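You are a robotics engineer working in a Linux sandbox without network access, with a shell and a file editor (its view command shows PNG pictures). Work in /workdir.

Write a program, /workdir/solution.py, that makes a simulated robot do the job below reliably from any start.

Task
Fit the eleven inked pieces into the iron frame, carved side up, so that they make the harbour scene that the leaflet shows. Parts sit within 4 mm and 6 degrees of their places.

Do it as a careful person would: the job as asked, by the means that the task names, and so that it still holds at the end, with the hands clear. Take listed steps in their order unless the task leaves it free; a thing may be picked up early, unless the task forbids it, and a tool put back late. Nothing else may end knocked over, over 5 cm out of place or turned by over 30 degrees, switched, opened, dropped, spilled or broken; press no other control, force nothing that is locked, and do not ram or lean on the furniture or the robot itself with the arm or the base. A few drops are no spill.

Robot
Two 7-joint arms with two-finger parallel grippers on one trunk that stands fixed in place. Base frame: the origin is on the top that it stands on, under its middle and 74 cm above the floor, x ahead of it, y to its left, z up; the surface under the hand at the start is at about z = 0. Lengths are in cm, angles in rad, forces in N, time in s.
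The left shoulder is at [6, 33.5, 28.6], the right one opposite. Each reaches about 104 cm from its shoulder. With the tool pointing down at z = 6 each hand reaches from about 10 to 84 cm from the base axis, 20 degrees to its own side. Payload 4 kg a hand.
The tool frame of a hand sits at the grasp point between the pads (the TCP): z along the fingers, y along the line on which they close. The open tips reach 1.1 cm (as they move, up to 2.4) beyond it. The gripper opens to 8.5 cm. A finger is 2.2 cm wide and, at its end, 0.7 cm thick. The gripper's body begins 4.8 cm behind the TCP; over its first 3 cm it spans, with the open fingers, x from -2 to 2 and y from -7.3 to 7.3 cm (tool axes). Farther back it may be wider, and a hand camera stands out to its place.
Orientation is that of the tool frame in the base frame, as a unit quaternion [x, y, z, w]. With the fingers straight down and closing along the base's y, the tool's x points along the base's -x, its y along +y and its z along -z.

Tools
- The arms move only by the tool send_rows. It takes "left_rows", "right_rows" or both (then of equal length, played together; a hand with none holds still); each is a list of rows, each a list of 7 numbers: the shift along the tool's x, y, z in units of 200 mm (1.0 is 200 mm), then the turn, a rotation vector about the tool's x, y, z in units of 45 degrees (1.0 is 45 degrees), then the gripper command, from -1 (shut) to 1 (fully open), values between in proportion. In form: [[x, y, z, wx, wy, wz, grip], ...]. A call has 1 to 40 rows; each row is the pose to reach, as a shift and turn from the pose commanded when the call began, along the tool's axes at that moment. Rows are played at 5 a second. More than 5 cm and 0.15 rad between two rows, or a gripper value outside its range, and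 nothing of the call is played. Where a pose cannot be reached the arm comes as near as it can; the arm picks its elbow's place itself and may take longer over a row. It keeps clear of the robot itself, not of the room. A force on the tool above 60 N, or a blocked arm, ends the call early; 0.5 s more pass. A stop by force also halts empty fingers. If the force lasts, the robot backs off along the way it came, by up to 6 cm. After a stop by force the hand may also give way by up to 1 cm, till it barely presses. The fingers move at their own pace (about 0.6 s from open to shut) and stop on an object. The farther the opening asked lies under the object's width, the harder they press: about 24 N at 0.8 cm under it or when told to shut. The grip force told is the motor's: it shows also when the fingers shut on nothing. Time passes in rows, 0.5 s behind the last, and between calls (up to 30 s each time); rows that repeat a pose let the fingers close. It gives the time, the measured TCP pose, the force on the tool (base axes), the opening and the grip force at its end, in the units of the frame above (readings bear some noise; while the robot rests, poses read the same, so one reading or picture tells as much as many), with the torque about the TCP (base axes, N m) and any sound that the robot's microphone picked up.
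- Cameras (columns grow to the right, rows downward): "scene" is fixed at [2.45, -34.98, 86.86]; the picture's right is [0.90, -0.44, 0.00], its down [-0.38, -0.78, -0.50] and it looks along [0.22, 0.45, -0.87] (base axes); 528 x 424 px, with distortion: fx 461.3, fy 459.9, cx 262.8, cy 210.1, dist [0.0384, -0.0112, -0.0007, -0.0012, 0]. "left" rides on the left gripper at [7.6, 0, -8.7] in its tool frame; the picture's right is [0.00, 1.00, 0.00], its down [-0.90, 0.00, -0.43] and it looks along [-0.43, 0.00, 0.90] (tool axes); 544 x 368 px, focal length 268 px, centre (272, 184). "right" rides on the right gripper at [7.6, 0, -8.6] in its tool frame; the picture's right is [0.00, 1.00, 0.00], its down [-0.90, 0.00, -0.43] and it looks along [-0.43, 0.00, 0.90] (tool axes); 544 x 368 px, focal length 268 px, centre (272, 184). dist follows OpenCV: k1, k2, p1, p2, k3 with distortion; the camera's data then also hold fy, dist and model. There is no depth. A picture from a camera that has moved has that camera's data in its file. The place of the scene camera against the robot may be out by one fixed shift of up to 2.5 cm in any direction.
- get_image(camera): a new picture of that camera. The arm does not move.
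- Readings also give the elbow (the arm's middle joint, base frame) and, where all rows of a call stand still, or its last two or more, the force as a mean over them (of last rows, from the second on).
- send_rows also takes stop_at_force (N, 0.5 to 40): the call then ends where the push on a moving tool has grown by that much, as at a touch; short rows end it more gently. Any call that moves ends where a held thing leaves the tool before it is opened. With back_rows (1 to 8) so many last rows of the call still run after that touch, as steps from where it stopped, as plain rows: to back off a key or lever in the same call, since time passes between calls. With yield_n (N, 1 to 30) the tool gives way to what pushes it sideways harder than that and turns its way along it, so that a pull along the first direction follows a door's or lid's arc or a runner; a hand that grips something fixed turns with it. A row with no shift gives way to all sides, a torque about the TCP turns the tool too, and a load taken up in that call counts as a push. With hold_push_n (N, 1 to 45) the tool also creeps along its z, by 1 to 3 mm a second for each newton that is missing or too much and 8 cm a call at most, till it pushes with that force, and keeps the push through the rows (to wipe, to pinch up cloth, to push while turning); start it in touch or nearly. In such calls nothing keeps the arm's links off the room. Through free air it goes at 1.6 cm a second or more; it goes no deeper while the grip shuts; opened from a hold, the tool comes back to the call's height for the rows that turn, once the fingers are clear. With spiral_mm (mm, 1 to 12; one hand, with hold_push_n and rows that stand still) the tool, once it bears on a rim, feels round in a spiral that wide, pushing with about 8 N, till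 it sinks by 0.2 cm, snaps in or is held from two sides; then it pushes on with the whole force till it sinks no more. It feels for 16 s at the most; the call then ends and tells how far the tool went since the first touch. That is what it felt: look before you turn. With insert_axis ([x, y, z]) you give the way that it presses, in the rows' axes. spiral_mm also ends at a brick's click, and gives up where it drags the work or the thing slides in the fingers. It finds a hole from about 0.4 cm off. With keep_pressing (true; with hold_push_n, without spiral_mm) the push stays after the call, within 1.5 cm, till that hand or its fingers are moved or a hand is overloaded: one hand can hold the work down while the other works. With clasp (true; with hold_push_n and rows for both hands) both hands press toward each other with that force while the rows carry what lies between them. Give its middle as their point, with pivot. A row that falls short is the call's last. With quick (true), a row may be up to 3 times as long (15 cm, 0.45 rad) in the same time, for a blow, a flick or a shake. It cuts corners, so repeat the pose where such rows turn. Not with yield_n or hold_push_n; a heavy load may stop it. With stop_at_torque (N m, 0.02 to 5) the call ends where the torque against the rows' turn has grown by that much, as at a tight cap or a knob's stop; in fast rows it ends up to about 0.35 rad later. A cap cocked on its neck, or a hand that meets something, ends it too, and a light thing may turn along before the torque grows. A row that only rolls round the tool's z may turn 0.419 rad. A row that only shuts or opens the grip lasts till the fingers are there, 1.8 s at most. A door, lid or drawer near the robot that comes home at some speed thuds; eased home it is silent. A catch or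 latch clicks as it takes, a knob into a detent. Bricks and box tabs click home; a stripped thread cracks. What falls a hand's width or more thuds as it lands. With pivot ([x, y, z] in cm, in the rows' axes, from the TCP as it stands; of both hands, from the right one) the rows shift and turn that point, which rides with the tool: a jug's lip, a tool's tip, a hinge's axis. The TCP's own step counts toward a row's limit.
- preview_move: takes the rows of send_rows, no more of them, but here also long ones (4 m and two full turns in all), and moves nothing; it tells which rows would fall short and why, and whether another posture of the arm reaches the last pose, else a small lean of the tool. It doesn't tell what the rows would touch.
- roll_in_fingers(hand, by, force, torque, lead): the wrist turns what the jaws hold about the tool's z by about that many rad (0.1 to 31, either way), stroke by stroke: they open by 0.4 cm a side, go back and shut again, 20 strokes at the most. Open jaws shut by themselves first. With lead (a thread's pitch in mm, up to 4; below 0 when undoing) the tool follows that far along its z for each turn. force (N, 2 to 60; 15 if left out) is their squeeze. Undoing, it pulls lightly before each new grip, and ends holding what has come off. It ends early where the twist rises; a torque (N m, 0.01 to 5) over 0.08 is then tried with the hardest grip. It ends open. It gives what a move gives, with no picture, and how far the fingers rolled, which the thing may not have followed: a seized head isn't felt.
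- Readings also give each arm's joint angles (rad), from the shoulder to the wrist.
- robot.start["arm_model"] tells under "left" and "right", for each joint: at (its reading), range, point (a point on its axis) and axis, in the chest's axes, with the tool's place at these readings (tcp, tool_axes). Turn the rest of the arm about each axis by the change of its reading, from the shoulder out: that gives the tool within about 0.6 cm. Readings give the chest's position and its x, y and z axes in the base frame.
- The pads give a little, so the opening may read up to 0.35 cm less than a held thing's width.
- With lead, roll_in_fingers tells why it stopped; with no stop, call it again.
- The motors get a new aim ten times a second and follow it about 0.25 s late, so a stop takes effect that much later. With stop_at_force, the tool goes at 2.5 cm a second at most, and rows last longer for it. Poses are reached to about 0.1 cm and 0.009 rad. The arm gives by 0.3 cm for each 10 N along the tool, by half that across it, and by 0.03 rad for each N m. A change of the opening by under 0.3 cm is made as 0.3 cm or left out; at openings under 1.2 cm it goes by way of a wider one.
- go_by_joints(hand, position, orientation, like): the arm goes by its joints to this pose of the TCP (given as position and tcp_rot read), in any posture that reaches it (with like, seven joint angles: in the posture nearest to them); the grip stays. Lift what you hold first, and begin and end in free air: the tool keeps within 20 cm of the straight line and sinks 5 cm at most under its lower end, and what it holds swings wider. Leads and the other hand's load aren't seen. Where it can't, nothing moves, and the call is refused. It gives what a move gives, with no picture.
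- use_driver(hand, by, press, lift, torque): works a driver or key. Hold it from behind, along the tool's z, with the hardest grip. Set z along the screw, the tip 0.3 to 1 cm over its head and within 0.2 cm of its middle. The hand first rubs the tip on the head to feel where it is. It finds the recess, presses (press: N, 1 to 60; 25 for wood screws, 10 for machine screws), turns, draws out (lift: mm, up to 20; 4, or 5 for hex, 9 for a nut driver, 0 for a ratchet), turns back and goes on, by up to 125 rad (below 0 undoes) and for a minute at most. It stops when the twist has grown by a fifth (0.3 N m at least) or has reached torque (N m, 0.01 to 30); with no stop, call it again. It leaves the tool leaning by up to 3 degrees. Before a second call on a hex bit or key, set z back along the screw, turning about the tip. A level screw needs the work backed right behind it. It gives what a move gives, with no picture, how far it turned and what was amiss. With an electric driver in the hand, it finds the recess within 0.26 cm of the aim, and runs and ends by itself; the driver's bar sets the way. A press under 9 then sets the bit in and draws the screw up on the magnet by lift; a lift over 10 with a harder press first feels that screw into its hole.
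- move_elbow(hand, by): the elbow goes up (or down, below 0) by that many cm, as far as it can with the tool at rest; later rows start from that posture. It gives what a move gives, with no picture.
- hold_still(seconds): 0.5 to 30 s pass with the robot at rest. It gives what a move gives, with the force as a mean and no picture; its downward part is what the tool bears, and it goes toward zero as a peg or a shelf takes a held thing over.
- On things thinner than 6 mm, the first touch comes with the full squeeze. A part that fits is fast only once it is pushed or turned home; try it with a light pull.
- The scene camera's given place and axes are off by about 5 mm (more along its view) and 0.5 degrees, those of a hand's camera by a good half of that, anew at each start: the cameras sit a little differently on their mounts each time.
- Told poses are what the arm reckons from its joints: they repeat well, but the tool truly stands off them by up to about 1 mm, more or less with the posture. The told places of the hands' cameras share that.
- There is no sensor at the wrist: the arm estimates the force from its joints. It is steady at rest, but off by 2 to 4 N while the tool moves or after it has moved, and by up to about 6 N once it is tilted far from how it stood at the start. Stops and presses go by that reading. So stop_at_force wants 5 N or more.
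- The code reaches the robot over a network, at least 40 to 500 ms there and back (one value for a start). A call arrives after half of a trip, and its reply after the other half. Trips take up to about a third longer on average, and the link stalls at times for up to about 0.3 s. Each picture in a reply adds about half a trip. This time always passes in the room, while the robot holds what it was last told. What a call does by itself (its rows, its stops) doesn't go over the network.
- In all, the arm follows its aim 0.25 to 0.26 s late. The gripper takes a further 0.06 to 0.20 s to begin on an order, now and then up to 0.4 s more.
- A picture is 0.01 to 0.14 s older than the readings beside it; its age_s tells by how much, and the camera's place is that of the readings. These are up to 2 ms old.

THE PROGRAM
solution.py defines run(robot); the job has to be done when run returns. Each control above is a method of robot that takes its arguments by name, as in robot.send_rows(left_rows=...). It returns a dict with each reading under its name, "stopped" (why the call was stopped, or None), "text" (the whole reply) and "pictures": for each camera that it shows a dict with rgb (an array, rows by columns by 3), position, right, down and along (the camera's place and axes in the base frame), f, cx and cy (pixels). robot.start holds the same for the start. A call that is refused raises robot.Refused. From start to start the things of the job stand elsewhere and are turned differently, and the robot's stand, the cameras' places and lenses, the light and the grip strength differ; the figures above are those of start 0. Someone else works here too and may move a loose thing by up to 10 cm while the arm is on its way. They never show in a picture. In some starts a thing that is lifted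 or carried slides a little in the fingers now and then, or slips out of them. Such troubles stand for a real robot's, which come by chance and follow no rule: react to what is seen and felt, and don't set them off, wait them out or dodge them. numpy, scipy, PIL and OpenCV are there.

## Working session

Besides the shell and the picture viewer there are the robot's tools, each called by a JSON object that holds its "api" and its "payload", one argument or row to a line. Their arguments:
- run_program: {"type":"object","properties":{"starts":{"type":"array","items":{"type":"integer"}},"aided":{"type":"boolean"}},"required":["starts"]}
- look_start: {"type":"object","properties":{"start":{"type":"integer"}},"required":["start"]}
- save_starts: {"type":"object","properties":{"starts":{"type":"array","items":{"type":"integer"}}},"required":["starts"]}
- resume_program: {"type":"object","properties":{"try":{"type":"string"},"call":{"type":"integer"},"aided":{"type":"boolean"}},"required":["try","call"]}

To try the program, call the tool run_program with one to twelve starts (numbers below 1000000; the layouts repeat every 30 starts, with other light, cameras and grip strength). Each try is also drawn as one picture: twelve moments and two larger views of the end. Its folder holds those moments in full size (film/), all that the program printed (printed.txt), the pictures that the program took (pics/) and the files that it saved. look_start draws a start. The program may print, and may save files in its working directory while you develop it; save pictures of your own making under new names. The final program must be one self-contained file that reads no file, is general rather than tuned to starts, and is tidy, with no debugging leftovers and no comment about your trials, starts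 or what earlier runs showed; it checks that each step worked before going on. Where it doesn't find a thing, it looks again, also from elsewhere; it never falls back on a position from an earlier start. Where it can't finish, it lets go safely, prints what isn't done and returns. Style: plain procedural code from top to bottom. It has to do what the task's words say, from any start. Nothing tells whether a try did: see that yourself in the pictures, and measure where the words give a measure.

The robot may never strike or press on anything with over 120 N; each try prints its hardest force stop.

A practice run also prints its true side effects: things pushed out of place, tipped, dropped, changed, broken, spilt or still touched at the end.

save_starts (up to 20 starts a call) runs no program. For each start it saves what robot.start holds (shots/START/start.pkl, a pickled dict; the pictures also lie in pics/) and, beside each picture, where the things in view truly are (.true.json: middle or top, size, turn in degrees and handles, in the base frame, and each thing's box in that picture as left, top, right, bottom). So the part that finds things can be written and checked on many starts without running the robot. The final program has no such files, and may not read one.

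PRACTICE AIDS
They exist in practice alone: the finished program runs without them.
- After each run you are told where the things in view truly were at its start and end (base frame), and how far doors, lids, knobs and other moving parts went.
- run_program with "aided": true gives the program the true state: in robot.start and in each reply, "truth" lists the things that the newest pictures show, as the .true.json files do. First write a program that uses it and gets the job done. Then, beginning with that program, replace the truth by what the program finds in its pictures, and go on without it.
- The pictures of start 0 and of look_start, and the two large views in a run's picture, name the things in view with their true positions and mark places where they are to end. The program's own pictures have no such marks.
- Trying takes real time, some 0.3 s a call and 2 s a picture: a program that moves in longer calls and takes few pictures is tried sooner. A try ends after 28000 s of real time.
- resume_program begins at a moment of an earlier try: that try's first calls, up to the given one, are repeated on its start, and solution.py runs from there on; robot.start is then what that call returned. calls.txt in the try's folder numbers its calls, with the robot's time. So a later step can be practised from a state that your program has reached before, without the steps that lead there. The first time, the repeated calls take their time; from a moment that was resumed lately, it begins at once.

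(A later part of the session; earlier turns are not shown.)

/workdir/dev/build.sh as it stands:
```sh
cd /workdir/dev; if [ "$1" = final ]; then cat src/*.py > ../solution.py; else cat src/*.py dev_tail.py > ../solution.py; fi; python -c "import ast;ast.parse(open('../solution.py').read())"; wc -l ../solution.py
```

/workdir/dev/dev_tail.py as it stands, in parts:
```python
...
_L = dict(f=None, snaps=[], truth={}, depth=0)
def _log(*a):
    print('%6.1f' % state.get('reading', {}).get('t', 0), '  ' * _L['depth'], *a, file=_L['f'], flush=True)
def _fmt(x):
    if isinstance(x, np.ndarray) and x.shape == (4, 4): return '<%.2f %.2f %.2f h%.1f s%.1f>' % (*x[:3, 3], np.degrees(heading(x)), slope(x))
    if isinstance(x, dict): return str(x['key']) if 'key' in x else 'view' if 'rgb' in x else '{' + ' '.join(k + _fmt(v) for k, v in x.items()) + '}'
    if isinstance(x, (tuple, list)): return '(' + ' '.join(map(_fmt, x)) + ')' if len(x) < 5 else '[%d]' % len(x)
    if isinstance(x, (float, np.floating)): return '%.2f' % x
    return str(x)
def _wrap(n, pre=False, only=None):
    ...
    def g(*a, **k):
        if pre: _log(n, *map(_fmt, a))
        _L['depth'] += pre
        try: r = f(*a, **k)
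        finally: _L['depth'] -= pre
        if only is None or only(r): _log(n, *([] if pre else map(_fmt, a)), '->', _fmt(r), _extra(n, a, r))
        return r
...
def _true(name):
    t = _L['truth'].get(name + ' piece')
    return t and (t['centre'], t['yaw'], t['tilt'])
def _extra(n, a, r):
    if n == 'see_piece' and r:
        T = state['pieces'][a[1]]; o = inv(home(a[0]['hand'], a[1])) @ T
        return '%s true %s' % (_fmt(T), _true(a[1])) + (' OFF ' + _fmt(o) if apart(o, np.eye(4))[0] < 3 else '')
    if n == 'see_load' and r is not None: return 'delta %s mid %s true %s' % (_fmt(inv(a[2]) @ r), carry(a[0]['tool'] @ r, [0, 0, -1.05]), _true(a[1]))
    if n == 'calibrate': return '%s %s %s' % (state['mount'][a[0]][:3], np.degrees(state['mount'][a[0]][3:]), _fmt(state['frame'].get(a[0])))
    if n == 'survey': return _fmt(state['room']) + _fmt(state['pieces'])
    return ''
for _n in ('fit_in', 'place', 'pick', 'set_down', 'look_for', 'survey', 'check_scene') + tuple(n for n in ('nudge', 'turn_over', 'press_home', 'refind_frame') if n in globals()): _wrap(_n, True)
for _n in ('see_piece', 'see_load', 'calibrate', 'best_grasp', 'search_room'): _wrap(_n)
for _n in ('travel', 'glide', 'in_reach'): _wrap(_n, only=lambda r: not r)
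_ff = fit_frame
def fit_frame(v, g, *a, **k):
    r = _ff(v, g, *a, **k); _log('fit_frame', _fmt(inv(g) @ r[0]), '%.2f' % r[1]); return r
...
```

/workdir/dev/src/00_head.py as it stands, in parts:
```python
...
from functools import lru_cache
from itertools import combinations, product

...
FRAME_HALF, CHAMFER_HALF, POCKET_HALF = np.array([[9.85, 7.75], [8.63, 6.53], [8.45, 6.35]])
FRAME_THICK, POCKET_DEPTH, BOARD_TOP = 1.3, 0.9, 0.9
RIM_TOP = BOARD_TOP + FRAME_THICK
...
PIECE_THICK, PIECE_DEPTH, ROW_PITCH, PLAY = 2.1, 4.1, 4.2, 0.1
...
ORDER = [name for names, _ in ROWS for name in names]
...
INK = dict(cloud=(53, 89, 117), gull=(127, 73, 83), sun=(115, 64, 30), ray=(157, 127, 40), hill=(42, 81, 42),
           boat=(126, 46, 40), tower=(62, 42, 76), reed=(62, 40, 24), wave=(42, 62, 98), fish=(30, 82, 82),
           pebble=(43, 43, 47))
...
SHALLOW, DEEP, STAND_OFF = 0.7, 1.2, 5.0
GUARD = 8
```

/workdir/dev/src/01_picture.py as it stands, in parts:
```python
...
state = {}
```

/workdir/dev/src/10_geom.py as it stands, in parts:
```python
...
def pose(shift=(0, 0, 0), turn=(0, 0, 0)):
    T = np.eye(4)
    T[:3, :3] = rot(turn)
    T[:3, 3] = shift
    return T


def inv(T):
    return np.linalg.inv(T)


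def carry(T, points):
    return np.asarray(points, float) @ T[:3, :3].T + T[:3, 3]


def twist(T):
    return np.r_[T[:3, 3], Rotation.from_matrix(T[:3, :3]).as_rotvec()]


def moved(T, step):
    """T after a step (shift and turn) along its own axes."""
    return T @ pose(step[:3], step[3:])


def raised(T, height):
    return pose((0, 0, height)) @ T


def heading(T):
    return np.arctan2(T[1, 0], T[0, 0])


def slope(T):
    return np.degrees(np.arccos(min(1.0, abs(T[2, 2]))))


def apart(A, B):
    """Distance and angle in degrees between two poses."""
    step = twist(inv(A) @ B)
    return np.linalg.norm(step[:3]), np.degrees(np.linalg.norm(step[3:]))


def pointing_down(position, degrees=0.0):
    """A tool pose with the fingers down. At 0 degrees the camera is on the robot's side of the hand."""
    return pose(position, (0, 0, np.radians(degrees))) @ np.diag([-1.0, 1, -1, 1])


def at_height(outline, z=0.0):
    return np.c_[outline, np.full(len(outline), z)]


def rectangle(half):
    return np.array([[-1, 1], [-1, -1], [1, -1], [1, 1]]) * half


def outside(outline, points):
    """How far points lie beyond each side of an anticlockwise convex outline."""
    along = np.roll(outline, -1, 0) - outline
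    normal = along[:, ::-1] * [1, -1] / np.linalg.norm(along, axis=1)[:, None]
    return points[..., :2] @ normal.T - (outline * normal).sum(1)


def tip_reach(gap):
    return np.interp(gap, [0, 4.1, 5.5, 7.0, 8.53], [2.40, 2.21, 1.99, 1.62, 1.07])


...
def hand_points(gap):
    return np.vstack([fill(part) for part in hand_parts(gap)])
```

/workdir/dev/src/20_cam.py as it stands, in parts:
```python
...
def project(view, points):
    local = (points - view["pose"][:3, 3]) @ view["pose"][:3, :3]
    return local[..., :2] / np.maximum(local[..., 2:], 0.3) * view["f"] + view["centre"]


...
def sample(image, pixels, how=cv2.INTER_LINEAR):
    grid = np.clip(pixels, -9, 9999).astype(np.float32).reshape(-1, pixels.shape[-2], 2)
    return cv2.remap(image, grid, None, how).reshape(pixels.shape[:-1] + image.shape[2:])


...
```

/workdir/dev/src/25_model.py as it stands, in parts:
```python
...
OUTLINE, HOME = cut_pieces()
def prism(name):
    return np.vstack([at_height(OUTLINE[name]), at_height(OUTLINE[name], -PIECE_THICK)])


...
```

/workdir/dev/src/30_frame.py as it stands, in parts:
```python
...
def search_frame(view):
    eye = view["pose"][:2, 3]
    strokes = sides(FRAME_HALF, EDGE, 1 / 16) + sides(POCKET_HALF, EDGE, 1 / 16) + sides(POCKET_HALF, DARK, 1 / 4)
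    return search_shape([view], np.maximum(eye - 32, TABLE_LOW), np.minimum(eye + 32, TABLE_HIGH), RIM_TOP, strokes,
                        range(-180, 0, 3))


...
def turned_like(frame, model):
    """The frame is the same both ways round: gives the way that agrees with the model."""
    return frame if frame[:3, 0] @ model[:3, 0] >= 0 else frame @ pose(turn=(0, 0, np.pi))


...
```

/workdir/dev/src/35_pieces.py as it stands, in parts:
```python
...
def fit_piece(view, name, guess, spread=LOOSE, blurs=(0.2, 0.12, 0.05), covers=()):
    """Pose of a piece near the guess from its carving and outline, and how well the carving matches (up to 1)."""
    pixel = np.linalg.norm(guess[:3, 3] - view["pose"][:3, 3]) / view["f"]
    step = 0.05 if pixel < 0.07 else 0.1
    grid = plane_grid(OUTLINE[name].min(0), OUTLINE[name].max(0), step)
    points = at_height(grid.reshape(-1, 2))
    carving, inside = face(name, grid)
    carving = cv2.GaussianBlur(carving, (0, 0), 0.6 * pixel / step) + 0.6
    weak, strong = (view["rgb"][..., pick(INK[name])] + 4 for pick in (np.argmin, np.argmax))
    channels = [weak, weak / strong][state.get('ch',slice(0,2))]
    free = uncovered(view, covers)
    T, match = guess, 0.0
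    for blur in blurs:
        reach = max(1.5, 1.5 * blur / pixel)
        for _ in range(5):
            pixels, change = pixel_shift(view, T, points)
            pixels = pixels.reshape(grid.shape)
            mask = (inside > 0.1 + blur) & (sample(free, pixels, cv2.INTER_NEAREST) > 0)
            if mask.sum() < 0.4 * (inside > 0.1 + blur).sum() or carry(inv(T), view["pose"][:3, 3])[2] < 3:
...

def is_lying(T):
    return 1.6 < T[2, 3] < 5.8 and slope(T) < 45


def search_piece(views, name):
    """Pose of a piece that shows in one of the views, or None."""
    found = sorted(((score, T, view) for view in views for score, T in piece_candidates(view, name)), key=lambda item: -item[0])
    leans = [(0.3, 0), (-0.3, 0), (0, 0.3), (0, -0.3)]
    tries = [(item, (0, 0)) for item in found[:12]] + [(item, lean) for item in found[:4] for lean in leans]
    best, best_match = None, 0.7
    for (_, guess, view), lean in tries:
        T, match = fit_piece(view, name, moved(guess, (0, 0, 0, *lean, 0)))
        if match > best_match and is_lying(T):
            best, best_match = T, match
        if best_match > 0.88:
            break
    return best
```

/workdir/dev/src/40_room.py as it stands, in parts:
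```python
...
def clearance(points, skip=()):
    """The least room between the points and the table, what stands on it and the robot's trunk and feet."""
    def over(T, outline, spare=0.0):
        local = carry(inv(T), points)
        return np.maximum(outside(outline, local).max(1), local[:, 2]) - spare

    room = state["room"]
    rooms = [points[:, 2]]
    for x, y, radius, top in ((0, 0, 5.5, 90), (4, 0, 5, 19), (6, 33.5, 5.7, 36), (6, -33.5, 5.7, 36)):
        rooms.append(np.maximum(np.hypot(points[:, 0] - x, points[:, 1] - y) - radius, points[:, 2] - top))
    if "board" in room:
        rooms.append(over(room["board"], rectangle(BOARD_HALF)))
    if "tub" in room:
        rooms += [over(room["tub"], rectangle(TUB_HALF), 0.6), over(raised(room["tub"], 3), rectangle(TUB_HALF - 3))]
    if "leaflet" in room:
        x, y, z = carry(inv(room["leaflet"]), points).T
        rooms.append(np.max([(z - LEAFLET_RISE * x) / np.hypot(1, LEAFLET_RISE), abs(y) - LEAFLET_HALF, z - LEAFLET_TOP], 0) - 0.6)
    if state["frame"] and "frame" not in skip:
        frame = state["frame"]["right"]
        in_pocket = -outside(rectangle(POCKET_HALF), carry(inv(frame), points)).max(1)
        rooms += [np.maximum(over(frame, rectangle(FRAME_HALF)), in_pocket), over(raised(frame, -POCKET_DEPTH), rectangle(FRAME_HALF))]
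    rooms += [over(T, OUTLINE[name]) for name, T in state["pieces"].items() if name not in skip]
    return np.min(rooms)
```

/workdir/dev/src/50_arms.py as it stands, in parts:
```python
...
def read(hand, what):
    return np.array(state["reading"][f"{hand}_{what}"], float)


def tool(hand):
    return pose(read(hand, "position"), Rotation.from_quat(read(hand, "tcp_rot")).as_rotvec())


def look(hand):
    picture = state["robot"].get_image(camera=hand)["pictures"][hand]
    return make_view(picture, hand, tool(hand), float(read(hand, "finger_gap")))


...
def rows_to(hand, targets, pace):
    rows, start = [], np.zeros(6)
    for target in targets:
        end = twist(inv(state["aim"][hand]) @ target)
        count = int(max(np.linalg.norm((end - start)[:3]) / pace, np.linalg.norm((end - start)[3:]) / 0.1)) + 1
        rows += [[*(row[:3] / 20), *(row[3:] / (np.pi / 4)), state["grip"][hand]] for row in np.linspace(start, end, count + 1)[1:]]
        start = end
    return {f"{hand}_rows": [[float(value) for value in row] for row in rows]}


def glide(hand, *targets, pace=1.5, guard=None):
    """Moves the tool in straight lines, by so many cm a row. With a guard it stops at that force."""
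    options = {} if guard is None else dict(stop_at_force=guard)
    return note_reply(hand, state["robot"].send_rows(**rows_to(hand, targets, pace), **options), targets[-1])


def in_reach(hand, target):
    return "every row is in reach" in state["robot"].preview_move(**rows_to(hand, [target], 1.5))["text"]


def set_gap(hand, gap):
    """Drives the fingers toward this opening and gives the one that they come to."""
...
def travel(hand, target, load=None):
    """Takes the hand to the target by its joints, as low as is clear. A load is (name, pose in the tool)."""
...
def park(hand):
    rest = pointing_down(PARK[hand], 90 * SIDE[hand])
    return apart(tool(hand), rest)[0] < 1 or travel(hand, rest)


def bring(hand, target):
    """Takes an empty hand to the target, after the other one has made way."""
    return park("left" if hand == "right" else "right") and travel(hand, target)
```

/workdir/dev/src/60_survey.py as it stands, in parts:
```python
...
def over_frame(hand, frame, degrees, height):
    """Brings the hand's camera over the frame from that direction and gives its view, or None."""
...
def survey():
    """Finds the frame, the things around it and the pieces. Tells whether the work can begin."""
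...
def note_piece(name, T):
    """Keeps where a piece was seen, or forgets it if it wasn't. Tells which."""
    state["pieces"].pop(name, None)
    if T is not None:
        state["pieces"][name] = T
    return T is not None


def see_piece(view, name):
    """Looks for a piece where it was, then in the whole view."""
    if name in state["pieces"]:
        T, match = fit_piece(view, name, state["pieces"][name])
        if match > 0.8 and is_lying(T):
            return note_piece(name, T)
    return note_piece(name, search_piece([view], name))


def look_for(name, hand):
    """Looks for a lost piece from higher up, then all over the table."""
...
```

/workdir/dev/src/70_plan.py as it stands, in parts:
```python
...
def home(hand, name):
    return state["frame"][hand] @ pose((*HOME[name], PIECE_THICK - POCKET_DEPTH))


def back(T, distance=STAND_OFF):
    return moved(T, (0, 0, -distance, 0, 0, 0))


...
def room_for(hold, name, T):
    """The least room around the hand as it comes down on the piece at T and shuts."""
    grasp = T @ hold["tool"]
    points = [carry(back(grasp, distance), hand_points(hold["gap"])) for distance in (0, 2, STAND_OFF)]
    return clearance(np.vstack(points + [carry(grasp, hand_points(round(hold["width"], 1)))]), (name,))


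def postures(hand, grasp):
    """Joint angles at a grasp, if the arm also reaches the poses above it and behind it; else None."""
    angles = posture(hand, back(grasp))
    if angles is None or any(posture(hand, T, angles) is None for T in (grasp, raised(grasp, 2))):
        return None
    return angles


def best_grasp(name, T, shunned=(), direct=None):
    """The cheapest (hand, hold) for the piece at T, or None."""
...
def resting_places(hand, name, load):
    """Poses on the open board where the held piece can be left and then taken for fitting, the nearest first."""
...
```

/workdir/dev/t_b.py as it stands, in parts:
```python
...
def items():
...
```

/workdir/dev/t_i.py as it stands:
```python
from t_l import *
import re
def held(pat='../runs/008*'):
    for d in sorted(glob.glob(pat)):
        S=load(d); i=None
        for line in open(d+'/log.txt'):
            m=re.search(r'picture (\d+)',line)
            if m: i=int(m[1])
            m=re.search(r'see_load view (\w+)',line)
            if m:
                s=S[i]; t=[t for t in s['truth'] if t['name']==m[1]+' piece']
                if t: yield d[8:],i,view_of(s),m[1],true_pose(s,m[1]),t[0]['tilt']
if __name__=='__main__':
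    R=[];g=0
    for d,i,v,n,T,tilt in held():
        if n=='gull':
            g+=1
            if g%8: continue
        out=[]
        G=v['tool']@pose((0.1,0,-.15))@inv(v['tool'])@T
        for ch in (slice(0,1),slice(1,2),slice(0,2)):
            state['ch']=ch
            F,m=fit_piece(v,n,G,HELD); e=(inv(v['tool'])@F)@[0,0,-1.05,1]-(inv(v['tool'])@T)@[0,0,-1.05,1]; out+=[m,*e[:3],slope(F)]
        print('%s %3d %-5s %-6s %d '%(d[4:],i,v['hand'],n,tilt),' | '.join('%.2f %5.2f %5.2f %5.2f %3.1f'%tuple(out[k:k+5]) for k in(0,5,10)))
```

```bash
cd /workdir/dev; python - <<'E'
def sub(f,a,b):
    s=open('src/'+f).read(); assert s.count(a)==1,(f,a,s.count(a)); open('src/'+f,'w').write(s.replace(a,b))
sub('35_pieces.py','''    weak, strong = (view["rgb"][..., pick(INK[name])] + 4 for pick in (np.argmin, np.argmax))
    channels = [weak, weak / strong][state.get('ch',slice(0,2))]
''','''    weak, strong = (view["rgb"][..., which(INK[name])] + 4 for which in (np.argmin, np.argmax))
    channels = weak, weak / strong  # The ratio of two colours is grainier, but shows no shadows.
''')
sub('35_pieces.py','''def is_lying(T):
    return 1.6 < T[2, 3] < 5.8 and slope(T) < 45
''','''def is_lying(T):
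    return 1.6 < T[2, 3] < 6.2 and slope(T) < 50


def in_frame(T, margin=0.0):
    """Whether the pose lies over the frame's pocket."""
    return outside(rectangle(POCKET_HALF), carry(inv(state["frame"]["right"]), T[:3, 3])).max() < margin


def settled(view, name, T):
    """Makes the pose of a flat piece more exact by the known height of what it lies on."""
    grounds = [RIM_TOP - POCKET_DEPTH] if in_frame(T) else [0, BOARD_TOP]
    height = min(np.add(grounds, PIECE_THICK), key=lambda z: abs(z - T[2, 3]))
    if slope(T) > 5 or abs(height - T[2, 3]) > 0.5:
        return T
    ray = T[:3, 3] - view["pose"][:3, 3]
    flat = pose(T[:3, 3] + ray * (height - T[2, 3]) / ray[2], (0, 0, heading(T)))
    return fit_piece(view, name, flat, FLAT, (0.05,))[0]


def track_piece(view, name, guess):
    """Pose of a piece that shows near the guess, or None."""
    T, match = fit_piece(view, name, guess)
    return settled(view, name, T) if match > 0.8 and is_lying(T) else None
''')
sub('35_pieces.py','''    best, best_match = None, 0.7
''','''    best, best_match = None, 0.75
''')
sub('35_pieces.py','''            best, best_match = T, match
        if best_match > 0.88:''','''            best, best_match = settled(view, name, T), match
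        if best_match > 0.9:''')
sub('00_head.py','''HELD = ''','''FLAT = (0.5, 0.5, 0.001, 0.0001, 0.0001, 0.1)
HELD = ''')
sub('40_room.py','''    for x, y, radius, top in ((0, 0, 5.5, 90), (4, 0, 5, 19), (6, 33.5, 5.7, 36), (6, -33.5, 5.7, 36)):
        rooms.append(np.maximum(np.hypot(points[:, 0] - x, points[:, 1] - y) - radius, points[:, 2] - top))
''','''    for x, y, radius, low, high in ROBOT_COLUMNS:
        rooms.append(np.max([np.hypot(points[:, 0] - x, points[:, 1] - y) - radius, low - points[:, 2], points[:, 2] - high], 0))
''')
sub('00_head.py','''SIDE = ''','''# The robot's fixed parts as upright cylinders: x, y, radius, bottom and top.
ROBOT_COLUMNS = ((0, 0, 5.5, 0, 90), (4, 0, 5, 11, 19), (6, 33.5, 5.7, 0, 36), (6, -33.5, 5.7, 0, 36))
SIDE = ''')
sub('50_arms.py','''    rows, start = [], np.zeros(6)
    for target in targets:
        end = twist(inv(state["aim"][hand]) @ target)
        count = int(max(np.linalg.norm((end - start)[:3]) / pace, np.linalg.norm((end - start)[3:]) / 0.1)) + 1
        rows += [[*(row[:3] / 20), *(row[3:] / (np.pi / 4)), state["grip"][hand]] for row in np.linspace(start, end, count + 1)[1:]]
        start = end
    return {f"{hand}_rows": [[float(value) for value in row] for row in rows]}
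''','''    stops = [np.zeros(6)] + [twist(inv(state["aim"][hand]) @ target) for target in targets]
    legs = np.diff(stops, axis=0)
    counts = np.maximum(np.linalg.norm(legs[:, :3], axis=1) / pace, np.linalg.norm(legs[:, 3:], axis=1) / 0.1)
    counts = (counts * min(1, 35 / (counts.sum() + 1e-9))).astype(int) + 1
    steps = np.vstack([np.linspace(a, b, count + 1)[1:] for a, b, count in zip(stops, stops[1:], counts)])
    return {f"{hand}_rows": np.c_[steps[:, :3] / 20, steps[:, 3:] / (np.pi / 4), [state["grip"][hand]] * len(steps)].tolist()}
''')
sub('60_survey.py','''    if name in state["pieces"]:
        T, match = fit_piece(view, name, state["pieces"][name])
        if match > 0.8 and is_lying(T):
            return note_piece(name, T)
    return note_piece(name, search_piece([view], name))
''','''    T = track_piece(view, name, state["pieces"][name]) if name in state["pieces"] else None
    return note_piece(name, search_piece([view], name) if T is None else T)


def see_others(view, name):
    """Brings up to date the other pieces that should be in plain view."""
    for other, known in list(state["pieces"].items()):
        corners = carry(known, at_height(OUTLINE[other]))
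        near = np.linalg.norm(known[:3, 3] - view["pose"][:3, 3]) < 30
        if other != name and near and sample(view["free"], project(view, corners), cv2.INTER_NEAREST).all():
            if not see_piece(view, other):
                note_piece(other, known)


def move_frame(hand, frame):
    """Keeps a new pose of the frame. If it has moved, so have the pieces in it and the other arm's frame."""
    change = frame @ inv(state["frame"][hand])
    if apart(frame, state["frame"][hand])[0] > 0.35 or apart(frame, state["frame"][hand])[1] > 1.5:
        state["frame"] = {side: change @ T for side, T in state["frame"].items()}
        state["pieces"].update((name, change @ state["pieces"][name]) for name in state["seated"])
    state["frame"][hand] = frame


def see_frame(view, covers=()):
    """Finds the frame where it was, else by the pieces in it, else by its outline. Tells whether it did."""
    known = state["frame"][view["hand"]]
    covers = [*covers, *((name, T) for name, T in state["pieces"].items() if name not in dict(covers))]

    def guesses():
        yield known
        for name in state["seated"][::-1][:4]:
            T = search_piece([view], name)
            if T is not None:
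                yield pose((*carry(T, [*-HOME[name], 0])[:2], RIM_TOP), (0, 0, heading(T)))
        T, score = search_frame(view)
        if score > 0.5:
            yield turned_like(T, known)

    for guess in guesses():
        frame, agreement = fit_frame(view, guess, covers)
        if agreement > 0.55:
            move_frame(view["hand"], frame)
            return True
    return False
''')
E
cat > src/80_act.py <<'E'


# ---------------------------------------------------------------- handling a piece

def holding(hand):
    """Whether something keeps the fingers apart."""
    return read(hand, "finger_gap") > 4.25 * (state["grip"][hand] + 1) + 0.3


def let_go(hand, wider=1.0):
    set_gap(hand, read(hand, "finger_gap") + wider)
    glide(hand, back(state["aim"][hand], 2), back(state["aim"][hand], STAND_OFF + 1))


def see_load(view, name, load):
    """Pose of the held piece in the tool, also if it has slid or swung a little, or None."""
    for shift, turn in ((0, 0), (0, 0.3), (0, -0.3), (0.6, 0), (-0.6, 0), (0, 0.6), (0, -0.6)):
        guess = pose((shift, 0, 2), (0, turn, 0)) @ pose((0, 0, -2)) @ load
        T, match = fit_piece(view, name, view["tool"] @ guess, HELD)
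        if match > 0.85:
            return inv(view["tool"]) @ T @ state["bias"]
    return None


def pick(hand, name, hold):
    """Takes the piece from the stand-off. Gives its pose in the tool, or None."""
    T = state["pieces"][name]
    grasp = T @ hold["tool"]
    if not (glide(hand, back(grasp, 2.5)) and glide(hand, grasp, pace=0.5, guard=GUARD)):
        glide(hand, back(state["aim"][hand], 3), back(grasp))
        return None
    if abs(set_gap(hand, hold["width"] - 1.3) - hold["width"]) > 0.7:
        set_gap(hand, hold["gap"])
        glide(hand, back(grasp))
        return None
    load, state["bias"] = inv(tool(hand)) @ T, np.eye(4)
    if hold["direct"] and slope(T) < 0.5:
        # While the piece still lies at its known height, a look tells how far the camera misjudges its distance.
        view = look(hand)
        seen = see_load(view, name, load)
        if seen is not None:
            load = inv(view["tool"]) @ settled(view, name, view["tool"] @ seen)
            state["bias"] = pose((inv(seen) @ load)[:3, 3])
    glide(hand, raised(grasp, 0.4), raised(grasp, 1.5), back(raised(grasp, 1.5), 3.5), pace=1.0)
    return load if holding(hand) else None


def take(name):
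    """Finds a piece, wherever it has been moved to, and lifts it. Gives (hand, hold, load) or None."""
    hand, shunned = "right", set()
    for _ in range(14):
        if name not in state["pieces"] and not look_for(name, hand):
            return None
        known = state["pieces"][name]
        choice = best_grasp(name, known, shunned)
        if choice is None:
            return None
        hand, hold = choice
        shunned.add((hand, hold["key"]))
        if not bring(hand, back(known @ hold["tool"])):
            continue
        set_gap(hand, hold["gap"])
        view = look(hand)
        see_others(view, name)
        if not see_piece(view, name):
            shunned.clear()
            continue
        T = state["pieces"][name]
        distance, angle = apart(known, T)
        if distance > 1.5 or angle > 12:
            shunned.clear()
        elif room_for(hold, name, T) > 0.05 and in_reach(hand, T @ hold["tool"]):
            load = pick(hand, name, hold)
            if load is not None:
                return hand, hold, load
            if not see_piece(look(hand), name) or apart(state["pieces"][name], T)[0] > 0.3:
                shunned.clear()
    return None


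def set_down(hand, name, load):
    """Leaves the held piece lying flat on the open board."""
    def looked_at(load):
        seen = see_load(look(hand), name, load)
        return load if seen is None else seen

    load = looked_at(load)
    for T in islice(resting_places(hand, name, load), 6):
        arrived = travel(hand, raised(T, 4.5) @ inv(load), (name, load))
        if not holding(hand):
            return
        if arrived:
            load = looked_at(load)
            if glide(hand, raised(T, 1.5) @ inv(load)):
                glide(hand, raised(T, 0.05) @ inv(load), pace=0.3, guard=GUARD)
                break
    else:
        lowest = np.min(carry(tool(hand) @ load, prism(name))[:, 2])
        glide(hand, raised(state["aim"][hand], -lowest), pace=0.4, guard=GUARD)
    note_piece(name, tool(hand) @ load)
    let_go(hand)


def off_home(hand, name):
    """Pose of a piece against its place."""
    return inv(home(hand, name)) @ state["pieces"][name]


def is_seated(hand, name):
    off = off_home(hand, name)
    return np.hypot(*off[:2, 3]) < 0.35 and abs(off[2, 3]) < 0.1 and slope(off) < 1 and abs(heading(off)) < 0.08


def entry_shift(hand, name):
    """How far from its place, along the frame's axes, a piece comes down so as to miss those already there."""
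    shift = np.zeros(2)
    for axis, way, spare in ((0, 1, 0.35), (1, -1, 0.25)):
        behind, ahead = [0], []
        for other in state["seated"]:
            step = HOME[other] - HOME[name]
            if abs(step[0]) < 7 and abs(step[1]) < 5 and (step[1] != 0) == axis:
                offs = way * (carry(off_home(hand, other), at_height(OUTLINE[other]))[:, axis] - OUTLINE[other][:, axis])
                if way * step[axis] < 0:
                    behind.append(offs.max())
                else:
                    ahead.append(offs.min())
        shift[axis] = way * ((max(behind[1:] or behind) + min(ahead)) / 2 if ahead else max(behind) + spare)
    return shift


def place(hand, name, load):
    """Puts the held piece in its place. Tells whether it was let go there; if not, it may still be held."""
    for _ in range(3):
        hover = moved(home(hand, name), (*entry_shift(hand, name), 4, 0, 0, 0))
        if not travel(hand, hover @ inv(load), (name, load)) or not holding(hand):
            return False
        view = look(hand)
        load = see_load(view, name, load)
        if load is None or not see_frame(view, [(name, view["tool"] @ load)]):
            return False
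        distance, angle = apart(view["tool"] @ load, raised(home(hand, name), 4))
        if distance < 1.5 and angle < 10:
            break
    tips = carry(inv(load), [(x, y, tip_reach(PIECE_DEPTH)) for x in (-1.1, 1.1) for y in (-2.8, 2.8)])
    depth = -tips[:, 2].min()
    if depth > SHALLOW + 0.35:
        return False

    def at(sideways, height):
        return moved(home(hand, name), (sideways[0] - 0.02, sideways[1] + 0.02, height, 0, 0, 0)) @ inv(load)

    # The piece comes down beside its neighbours, closes up to them above the rim, and is let go
    # before the fingertips would touch the next row.
    shift, over_rim = entry_shift(hand, name), max(POCKET_DEPTH + 0.2, depth + 0.25)
    release = depth + 0.15 if any(HOME[other][1] != HOME[name][1] for other in state["seated"]) else 0.1
    if not (glide(hand, at(shift, 3.0))
            and glide(hand, at(shift, over_rim), at((0, 0), over_rim), at((0, 0), release), pace=0.25, guard=GUARD)):
        glide(hand, raised(state["aim"][hand], 4))
        return False
    note_piece(name, home(hand, name))
    let_go(hand, 0.7)
    return True


def pushes(hand, name):
    """Tool poses (from, to) that push a piece toward its place by a side that sticks out, the farthest out first."""
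    outline, off = OUTLINE[name], off_home(hand, name)
    corners = carry(off, prism(name))
    beyond = outside(outline, corners).max(0)
    for side in np.argsort(-beyond):
        a, b = outline[side], outline[(side + 1) % 4]
        outward = np.arctan2(a[0] - b[0], b[1] - a[1])
        top = (corners[side, 2] + corners[(side + 1) % 4, 2]) / 2
        across = (off[:2, 3] @ (b - a)) / ((b - a) @ (b - a))
        for height, facing in product((-0.9, 0.25), (0, 180)):
            wall = home(hand, name) @ pose((*(a + (b - a) * (0.5 + across)), height), (0, 0, outward))
            path = [wall @ pointing_down((out + 1.1, 0, tip_reach(PUSH_GAP)), facing) for out in (beyond[side] + 0.5, 0)]
            if beyond[side] > 0.12 and top > height + 0.4 and postures(hand, path[0]) is not None:
                if min(clearance(carry(T, hand_points(PUSH_GAP)), (name,)) for T in (back(path[0]), *path)) > 0.15:
                    yield path


def nudge(hand, name):
    """Pushes a piece that lies a little off its place with the fingertips. Tells whether it did."""
    off = off_home(hand, name)
    if np.hypot(*off[:2, 3]) > 2.2 or abs(heading(off)) > 0.4 or off[2, 3] > 1.5:
        return False
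    for start, end in pushes(hand, name):
        if bring(hand, back(start)):
            set_gap(hand, PUSH_GAP)
            if glide(hand, back(start, 2.5)) and glide(hand, start, pace=0.4, guard=GUARD):
                glide(hand, end, pace=0.2, guard=GUARD)
            clear = state["aim"][hand] @ inv(end) @ start
            glide(hand, state["aim"][hand] + 0.0, back(start, 0), back(start, STAND_OFF + 2))
            set_gap(hand, 8.5)
            return True
    return False


def clear_frame(name):
    """Takes any other loose piece off the frame."""
    for other in [other for other in state["pieces"] if other != name and other not in state["seated"]]:
        if other in state["pieces"] and in_frame(state["pieces"][other], 2.5) and not is_seated("right", other):
            taken = take(other)
            if taken:
                set_down(taken[0], other, taken[2])
                see_piece(look(taken[0]), other)


def fit_in(name):
    """Brings a piece from wherever it lies to its place. Tells whether it is seen to sit there."""
    hand, nudges = "right", 0
    for _ in range(16):
        if name not in state["pieces"] and not look_for(name, hand):
            return False
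        if is_seated(hand, name):
            return True
        clear_frame(name)
        if nudges < 4 and nudge("right", name):
            hand, nudges = "right", nudges + 1
        else:
            taken = take(name)
            if taken is None and nudges == 0:
                return False
            nudges = 0
            if taken is None:
                continue
            hand, hold, load = taken
            if not (hold["direct"] and place(hand, name, load)) and holding(hand):
                set_down(hand, name, load)
        view = look(hand)
        see_piece(view, name)
        see_others(view, name)
    return False


def check_scene():
    """Looks at the whole frame and gives the pieces that sit in their places."""
    good = set()
    for degrees in (150, 240, 60):
        view = over_frame("right", state["frame"]["right"], degrees, 12)
        if view and see_frame(view):
            good.update(name for name in ORDER if name not in good and see_piece(view, name) and is_seated("right", name))
        if len(good) == len(ORDER):
            break
    return [name for name in ORDER if name in good]


def work():
    """Fits the pieces in the leaflet's order, and once more those that the check finds amiss."""
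    for _ in range(3):
        for name in ORDER:
            if name not in state["seated"] and fit_in(name):
                state["seated"].append(name)
        set_gap("right", 8.5)
        state["seated"] = check_scene()
        if len(state["seated"]) == len(ORDER):
            return


def run(robot):
    start = robot.start
    state.update(robot=robot, reading=start, room={}, frame={}, pieces={}, seated=[], grip=dict.fromkeys(SIDE, 1.0),
                 bias=np.eye(4), mount={hand: np.zeros(6) for hand in SIDE},
                 model={hand: {key: np.array(start["arm_model"][hand][key], float)
                               for key in ("at", "range", "point", "axis", "tcp", "tool_axes")} for hand in SIDE})
    state["aim"] = {hand: tool(hand) for hand in SIDE}
    if survey():
        work()
    else:
        print("The frame was not found.")
    for hand in SIDE:
        park(hand)
    missing = [name for name in ORDER if name not in state["seated"]]
    print("Not done: these pieces are not in place: " + ", ".join(missing) if missing else "All pieces are in place.")
E
python - <<'E'
def sub(f,a,b):
    s=open(f).read(); assert s.count(a)==1,(f,a,s.count(a)); open(f,'w').write(s.replace(a,b))
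sub('src/80_act.py','''            clear = state["aim"][hand] @ inv(end) @ start
            glide(hand, state["aim"][hand] + 0.0, back(start, 0), back(start, STAND_OFF + 2))
''','''                glide(hand, start)
            glide(hand, back(start, STAND_OFF + 2))
''')
sub('src/00_head.py','import combinations, product','import combinations, islice, product')
sub('src/00_head.py','GUARD = 8','GUARD, PUSH_GAP = 8, 1.3')
sub('dev_tail.py',"""    if n == 'see_load' and r is not None: return 'delta %s mid %s true %s' % (_fmt(inv(a[2]) @ r), carry(a[0]['tool'] @ r, [0, 0, -1.05]), _true(a[1]))
""","""    if n == 'see_load':
        t = _true(a[1]); m = t and carry(inv(a[0]['tool']), t[0])
        return ('' if r is None else 'delta %s err %s' % (_fmt(inv(a[2]) @ r), t and carry(r, [0, 0, -1.05]) - m)) + ' truemid %s tilt %s' % (m, t and t[2])
""")
sub('dev_tail.py',"for _n in ('see_piece', 'see_load',","""_so = see_others
def see_others(v, name):
    old = dict(state['pieces']); _L['quiet'] = True
    try: _so(v, name)
    finally: _L['quiet'] = False
    for n, T in state['pieces'].items():
        d, a = apart(T, old.get(n, T))
        if d > 0.3 or a > 5: _log('MOVED', n, _fmt(old[n]), _fmt(T), _true(n))
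for _n in ('see_piece', 'see_load',""")
sub('dev_tail.py',"if only is None or only(r):","if not _L.get('quiet') and (only is None or only(r)):")
sub('dev_tail.py',"('travel', 'glide', 'in_reach')","('travel', 'glide', 'in_reach', 'see_frame')")
E
grep -n "levelled" src/*.py t_plan.py; cat t_plan.py; sh build.sh
```

```text
from t_frame import *
import json
def setup(s):
    st=pickle.load(open(f'../shots/{s}/start.pkl','rb')); tr={}
    for f in glob.glob(f'../shots/{s}/pics/*.true.json'):
        j=json.load(open(f)); j=j if isinstance(j,list) else [v for v in j.values() if isinstance(v,list)][0]
        tr.update({t['name']:t for t in j})
    state.update(reading=st,room={},frame={},pieces={},seated=[],model={h:{k:np.array(st['arm_model'][h][k],float) for k in("at","range","point","axis","tcp","tool_axes")} for h in SIDE})
    P=lambda t,z,a=0:pose((*t['centre'][:2],z),(0,0,np.radians(t['yaw']+a)))
    B=state['room']['board']=P(tr['puzzle work board'],.9,90)
    state['room']['tub']=P(tr['washing tub'],8.5) if 'washing tub' in tr else pose((B[0,3]+9.5,B[1,3]-50,8.5),(0,0,np.pi/2))
    state['room']['leaflet']=P(tr['puzzle block leaflet'],.2,90)@pose((-9.5,0,0))
    state['frame']=dict.fromkeys(SIDE,P(tr['iron frame'],2.2))
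    for n in ORDER:
        t=tr.get(n+' piece')
        if not t: continue
        o=outside(rectangle(BOARD_HALF),carry(inv(B),t['centre'])).argmax(); d=B[:3,:3]@[(-1,0,0),(0,-1,0),(1,0,0),(0,1,0)][o]
        state['pieces'][n]=moved(pose(t['centre'],np.cross([0,0,1],d)*np.radians(t['tilt']))@pose(turn=(0,0,np.radians(t['yaw']))),[0,0,1.05,0,0,0])
if __name__=='__main__':
  for s in range(30):
    setup(s); t=time.time(); o=[]; hs=''
    for n in ORDER:
        if n not in state['pieces']: hs+='?'; continue
        T=state['pieces'][n]; c=best_grasp(n,T); hs+=c[0][0] if c else '!'
        if not c or not c[1]['direct']: o.append(f"{n}{T[:2,3].round()} {c and (c[0][0],c[1]['key'],round(float(room_for(c[1],n,T)),1))}")
        state['pieces'][n]=home('right',n)
    print(s,hs,*o,round(time.time()-t))
1307 ../solution.py
```

```bash
cd /workdir/dev; ls -la src; sh build.sh; python -m pyflakes ../solution.py 2>&1 | head; timeout 500 python t_plan.py
```

```text
total 88
drwxr-xr-x 2 agent agent  4096 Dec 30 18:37 .
drwxr-xr-x 3 agent agent  4096 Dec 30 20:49 ..
-rw-r--r-- 1 agent agent  2200 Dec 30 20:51 00_head.py
-rw-r--r-- 1 agent agent  2579 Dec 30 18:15 01_picture.py
-rw-r--r-- 1 agent agent  3022 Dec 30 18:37 10_geom.py
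-rw-r--r-- 1 agent agent  5505 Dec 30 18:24 20_cam.py
-rw-r--r-- 1 agent agent  2591 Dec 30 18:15 25_model.py
-rw-r--r-- 1 agent agent  5373 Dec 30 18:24 30_frame.py
-rw-r--r-- 1 agent agent  7036 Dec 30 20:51 35_pieces.py
-rw-r--r-- 1 agent agent  1986 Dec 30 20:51 40_room.py
-rw-r--r-- 1 agent agent  5823 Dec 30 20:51 50_arms.py
-rw-r--r-- 1 agent agent  5426 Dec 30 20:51 60_survey.py
-rw-r--r-- 1 agent agent  4776 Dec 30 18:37 70_plan.py
-rw-r--r-- 1 agent agent 11640 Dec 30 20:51 80_act.py
1307 ../solution.py
python3.13: No module named pyflakes
0 rrllrrrrllr 8
1 lr?lrrlrlll gull[10. 24.] ('r', (0, 1.2, 24, 0), 0.5) hill[21. 41.] ('r', (180, 1.2, 12, 0), 0.7) 8
2 rlllrrrrlrr fish[ 27. -38.] ('r', (0, 1.2, 12, 0), 0.6) 9
3 rr?llrlrlll hill[28. 41.] ('l', (180, 1.2, -12, 0), 0.7) boat[ 46. -19.] ('r', (90, 1.2, 0, 0), 0.7) 8
4 rl?lrrrrllr fish[ 22. -34.] ('l', (0, 1.2, -12, 0), 0.7) 7
5 lrrlrrrrlll 8
6 rrrlrrrrlll 8
7 rrlrrlrrlll 9
8 rrrlrrlrlll 9
9 rr?lrrlrlrl boat[ 45. -34.] ('r', (90, 1.2, 0, 0), 0.7) fish[ 30. -38.] ('r', (180, 1.2, 0, -12), 0.4) 7
10 rrrllrlrllr hill[28. 36.] ('l', (180, 1.2, -12, 0), 0.7) boat[ 44. -24.] ('r', (270, 1.2, 0, 0), 0.7) 9
11 lrllrrlrlll sun[12. -3.] ('l', (0, 1.2, -12, 0), 0.7) boat[ 42. -24.] ('r', (270, 1.2, 0, 0), 0.7) 8
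12 lrlllrrrlll gull[22. 24.] ('r', (0, 1.2, 12, 0), 0.3) hill[25. 39.] ('l', (180, 1.2, -24, 0), 0.5) boat[ 42. -18.] ('r', (270, 1.2, 0, 0), 0.7) 8
13 rrrrrrlrllr sun[10.  4.] ('r', (270, 1.2, -12, 0), 0.3) fish[ 15. -27.] ('l', (90, 1.2, -12, 0), 0.7) 8
14 rrllrrrrlll ray[52. 30.] ('l', (0, 1.2, -24, 0), 0.5) hill[23. 28.] ('r', (180, 1.2, -12, 0), 0.6) 8
15 lrlrrrlrlll fish[ 21. -30.] ('l', (180, 1.2, -12, 0), 0.8) 9
16 rrllrrlrlll 9
17 rrrllllrlll gull[22. 26.] ('r', (180, 1.2, 12, 0), 0.3) hill[28. 36.] ('l', (180, 1.2, -12, 0), 0.7) fish[ 28. -26.] ('l', (0, 1.2, 24, 0), 0.3) 9
18 rrrlrrlllll sun[10. -4.] ('r', (180, 1.2, -24, 0), 0.5) fish[ 22. -30.] ('l', (90, 1.2, -12, 0), 0.6) 9
19 lrllrrlrlll sun[12. -6.] ('l', (180, 1.2, -12, 0), 0.7) fish[ 13. -24.] ('l', (180, 1.2, -12, 0), 0.7) 9
20 rrrlrlrrllr gull[12. 24.] ('r', (180, 1.2, -12, 0), 0.7) sun[14.  7.] ('r', (180, 1.2, 12, 0), 0.7) hill[17. 36.] ('r', (0, 1.2, -24, 0), 0.8) 8
21 rrlllrlrlll gull[17. 23.] ('r', (180, 1.2, 12, 0), 0.6) hill[28. 35.] ('l', (180, 1.2, 12, 0), 0.7) wave[33. 46.] ('l', (180, 1.2, 0, 0), 0.7) pebble[34. 13.] ('l', (180, 1.2, 0, 0), 0.9) 8
22 rrrlrrlrl?l 7
23 lrllrrlrlll gull[14. 26.] ('r', (0, 1.2, -12, 0), 0.7) sun[17. -6.] ('l', (0, 1.2, -12, 0), 0.7) boat[ 33. -23.] ('r', (270, 1.2, 0, 0), 0.8) 8
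24 lrrlrrlrllr gull[12. 26.] ('r', (180, 1.2, -12, 0), 0.7) sun[10.  0.] ('r', (180, 1.2, -24, 0), 0.5) ray[30. 40.] ('l', (0, 1.2, 12, 0), 0.7) hill[17. 34.] ('r', (180, 1.2, -12, 12), 0.3) 9
25 lrlrrrrrllr sun[ 27. -20.] ('l', (0, 1.2, 0, 0), 0.9) ray[30. 25.] ('r', (180, 1.2, 0, 0), 0.9) hill[17. 23.] ('r', (0, 1.2, -12, 0), 0.6) boat[ 32. -33.] ('r', (90, 1.2, 12, 0), 0.7) 9
26 rrllrrlrllr hill[23. 37.] ('r', (180, 1.2, 12, 0), 0.6) 9
27 lr?lrrrllll fish[ 17. -26.] ('l', (180, 1.2, 24, 0), 0.5) 8
28 lrlrrrrrllr fish[ 30. -42.] ('l', (180, 1.2, 24, 0), 0.2) 9
29 rrllrrlrlll 9
```

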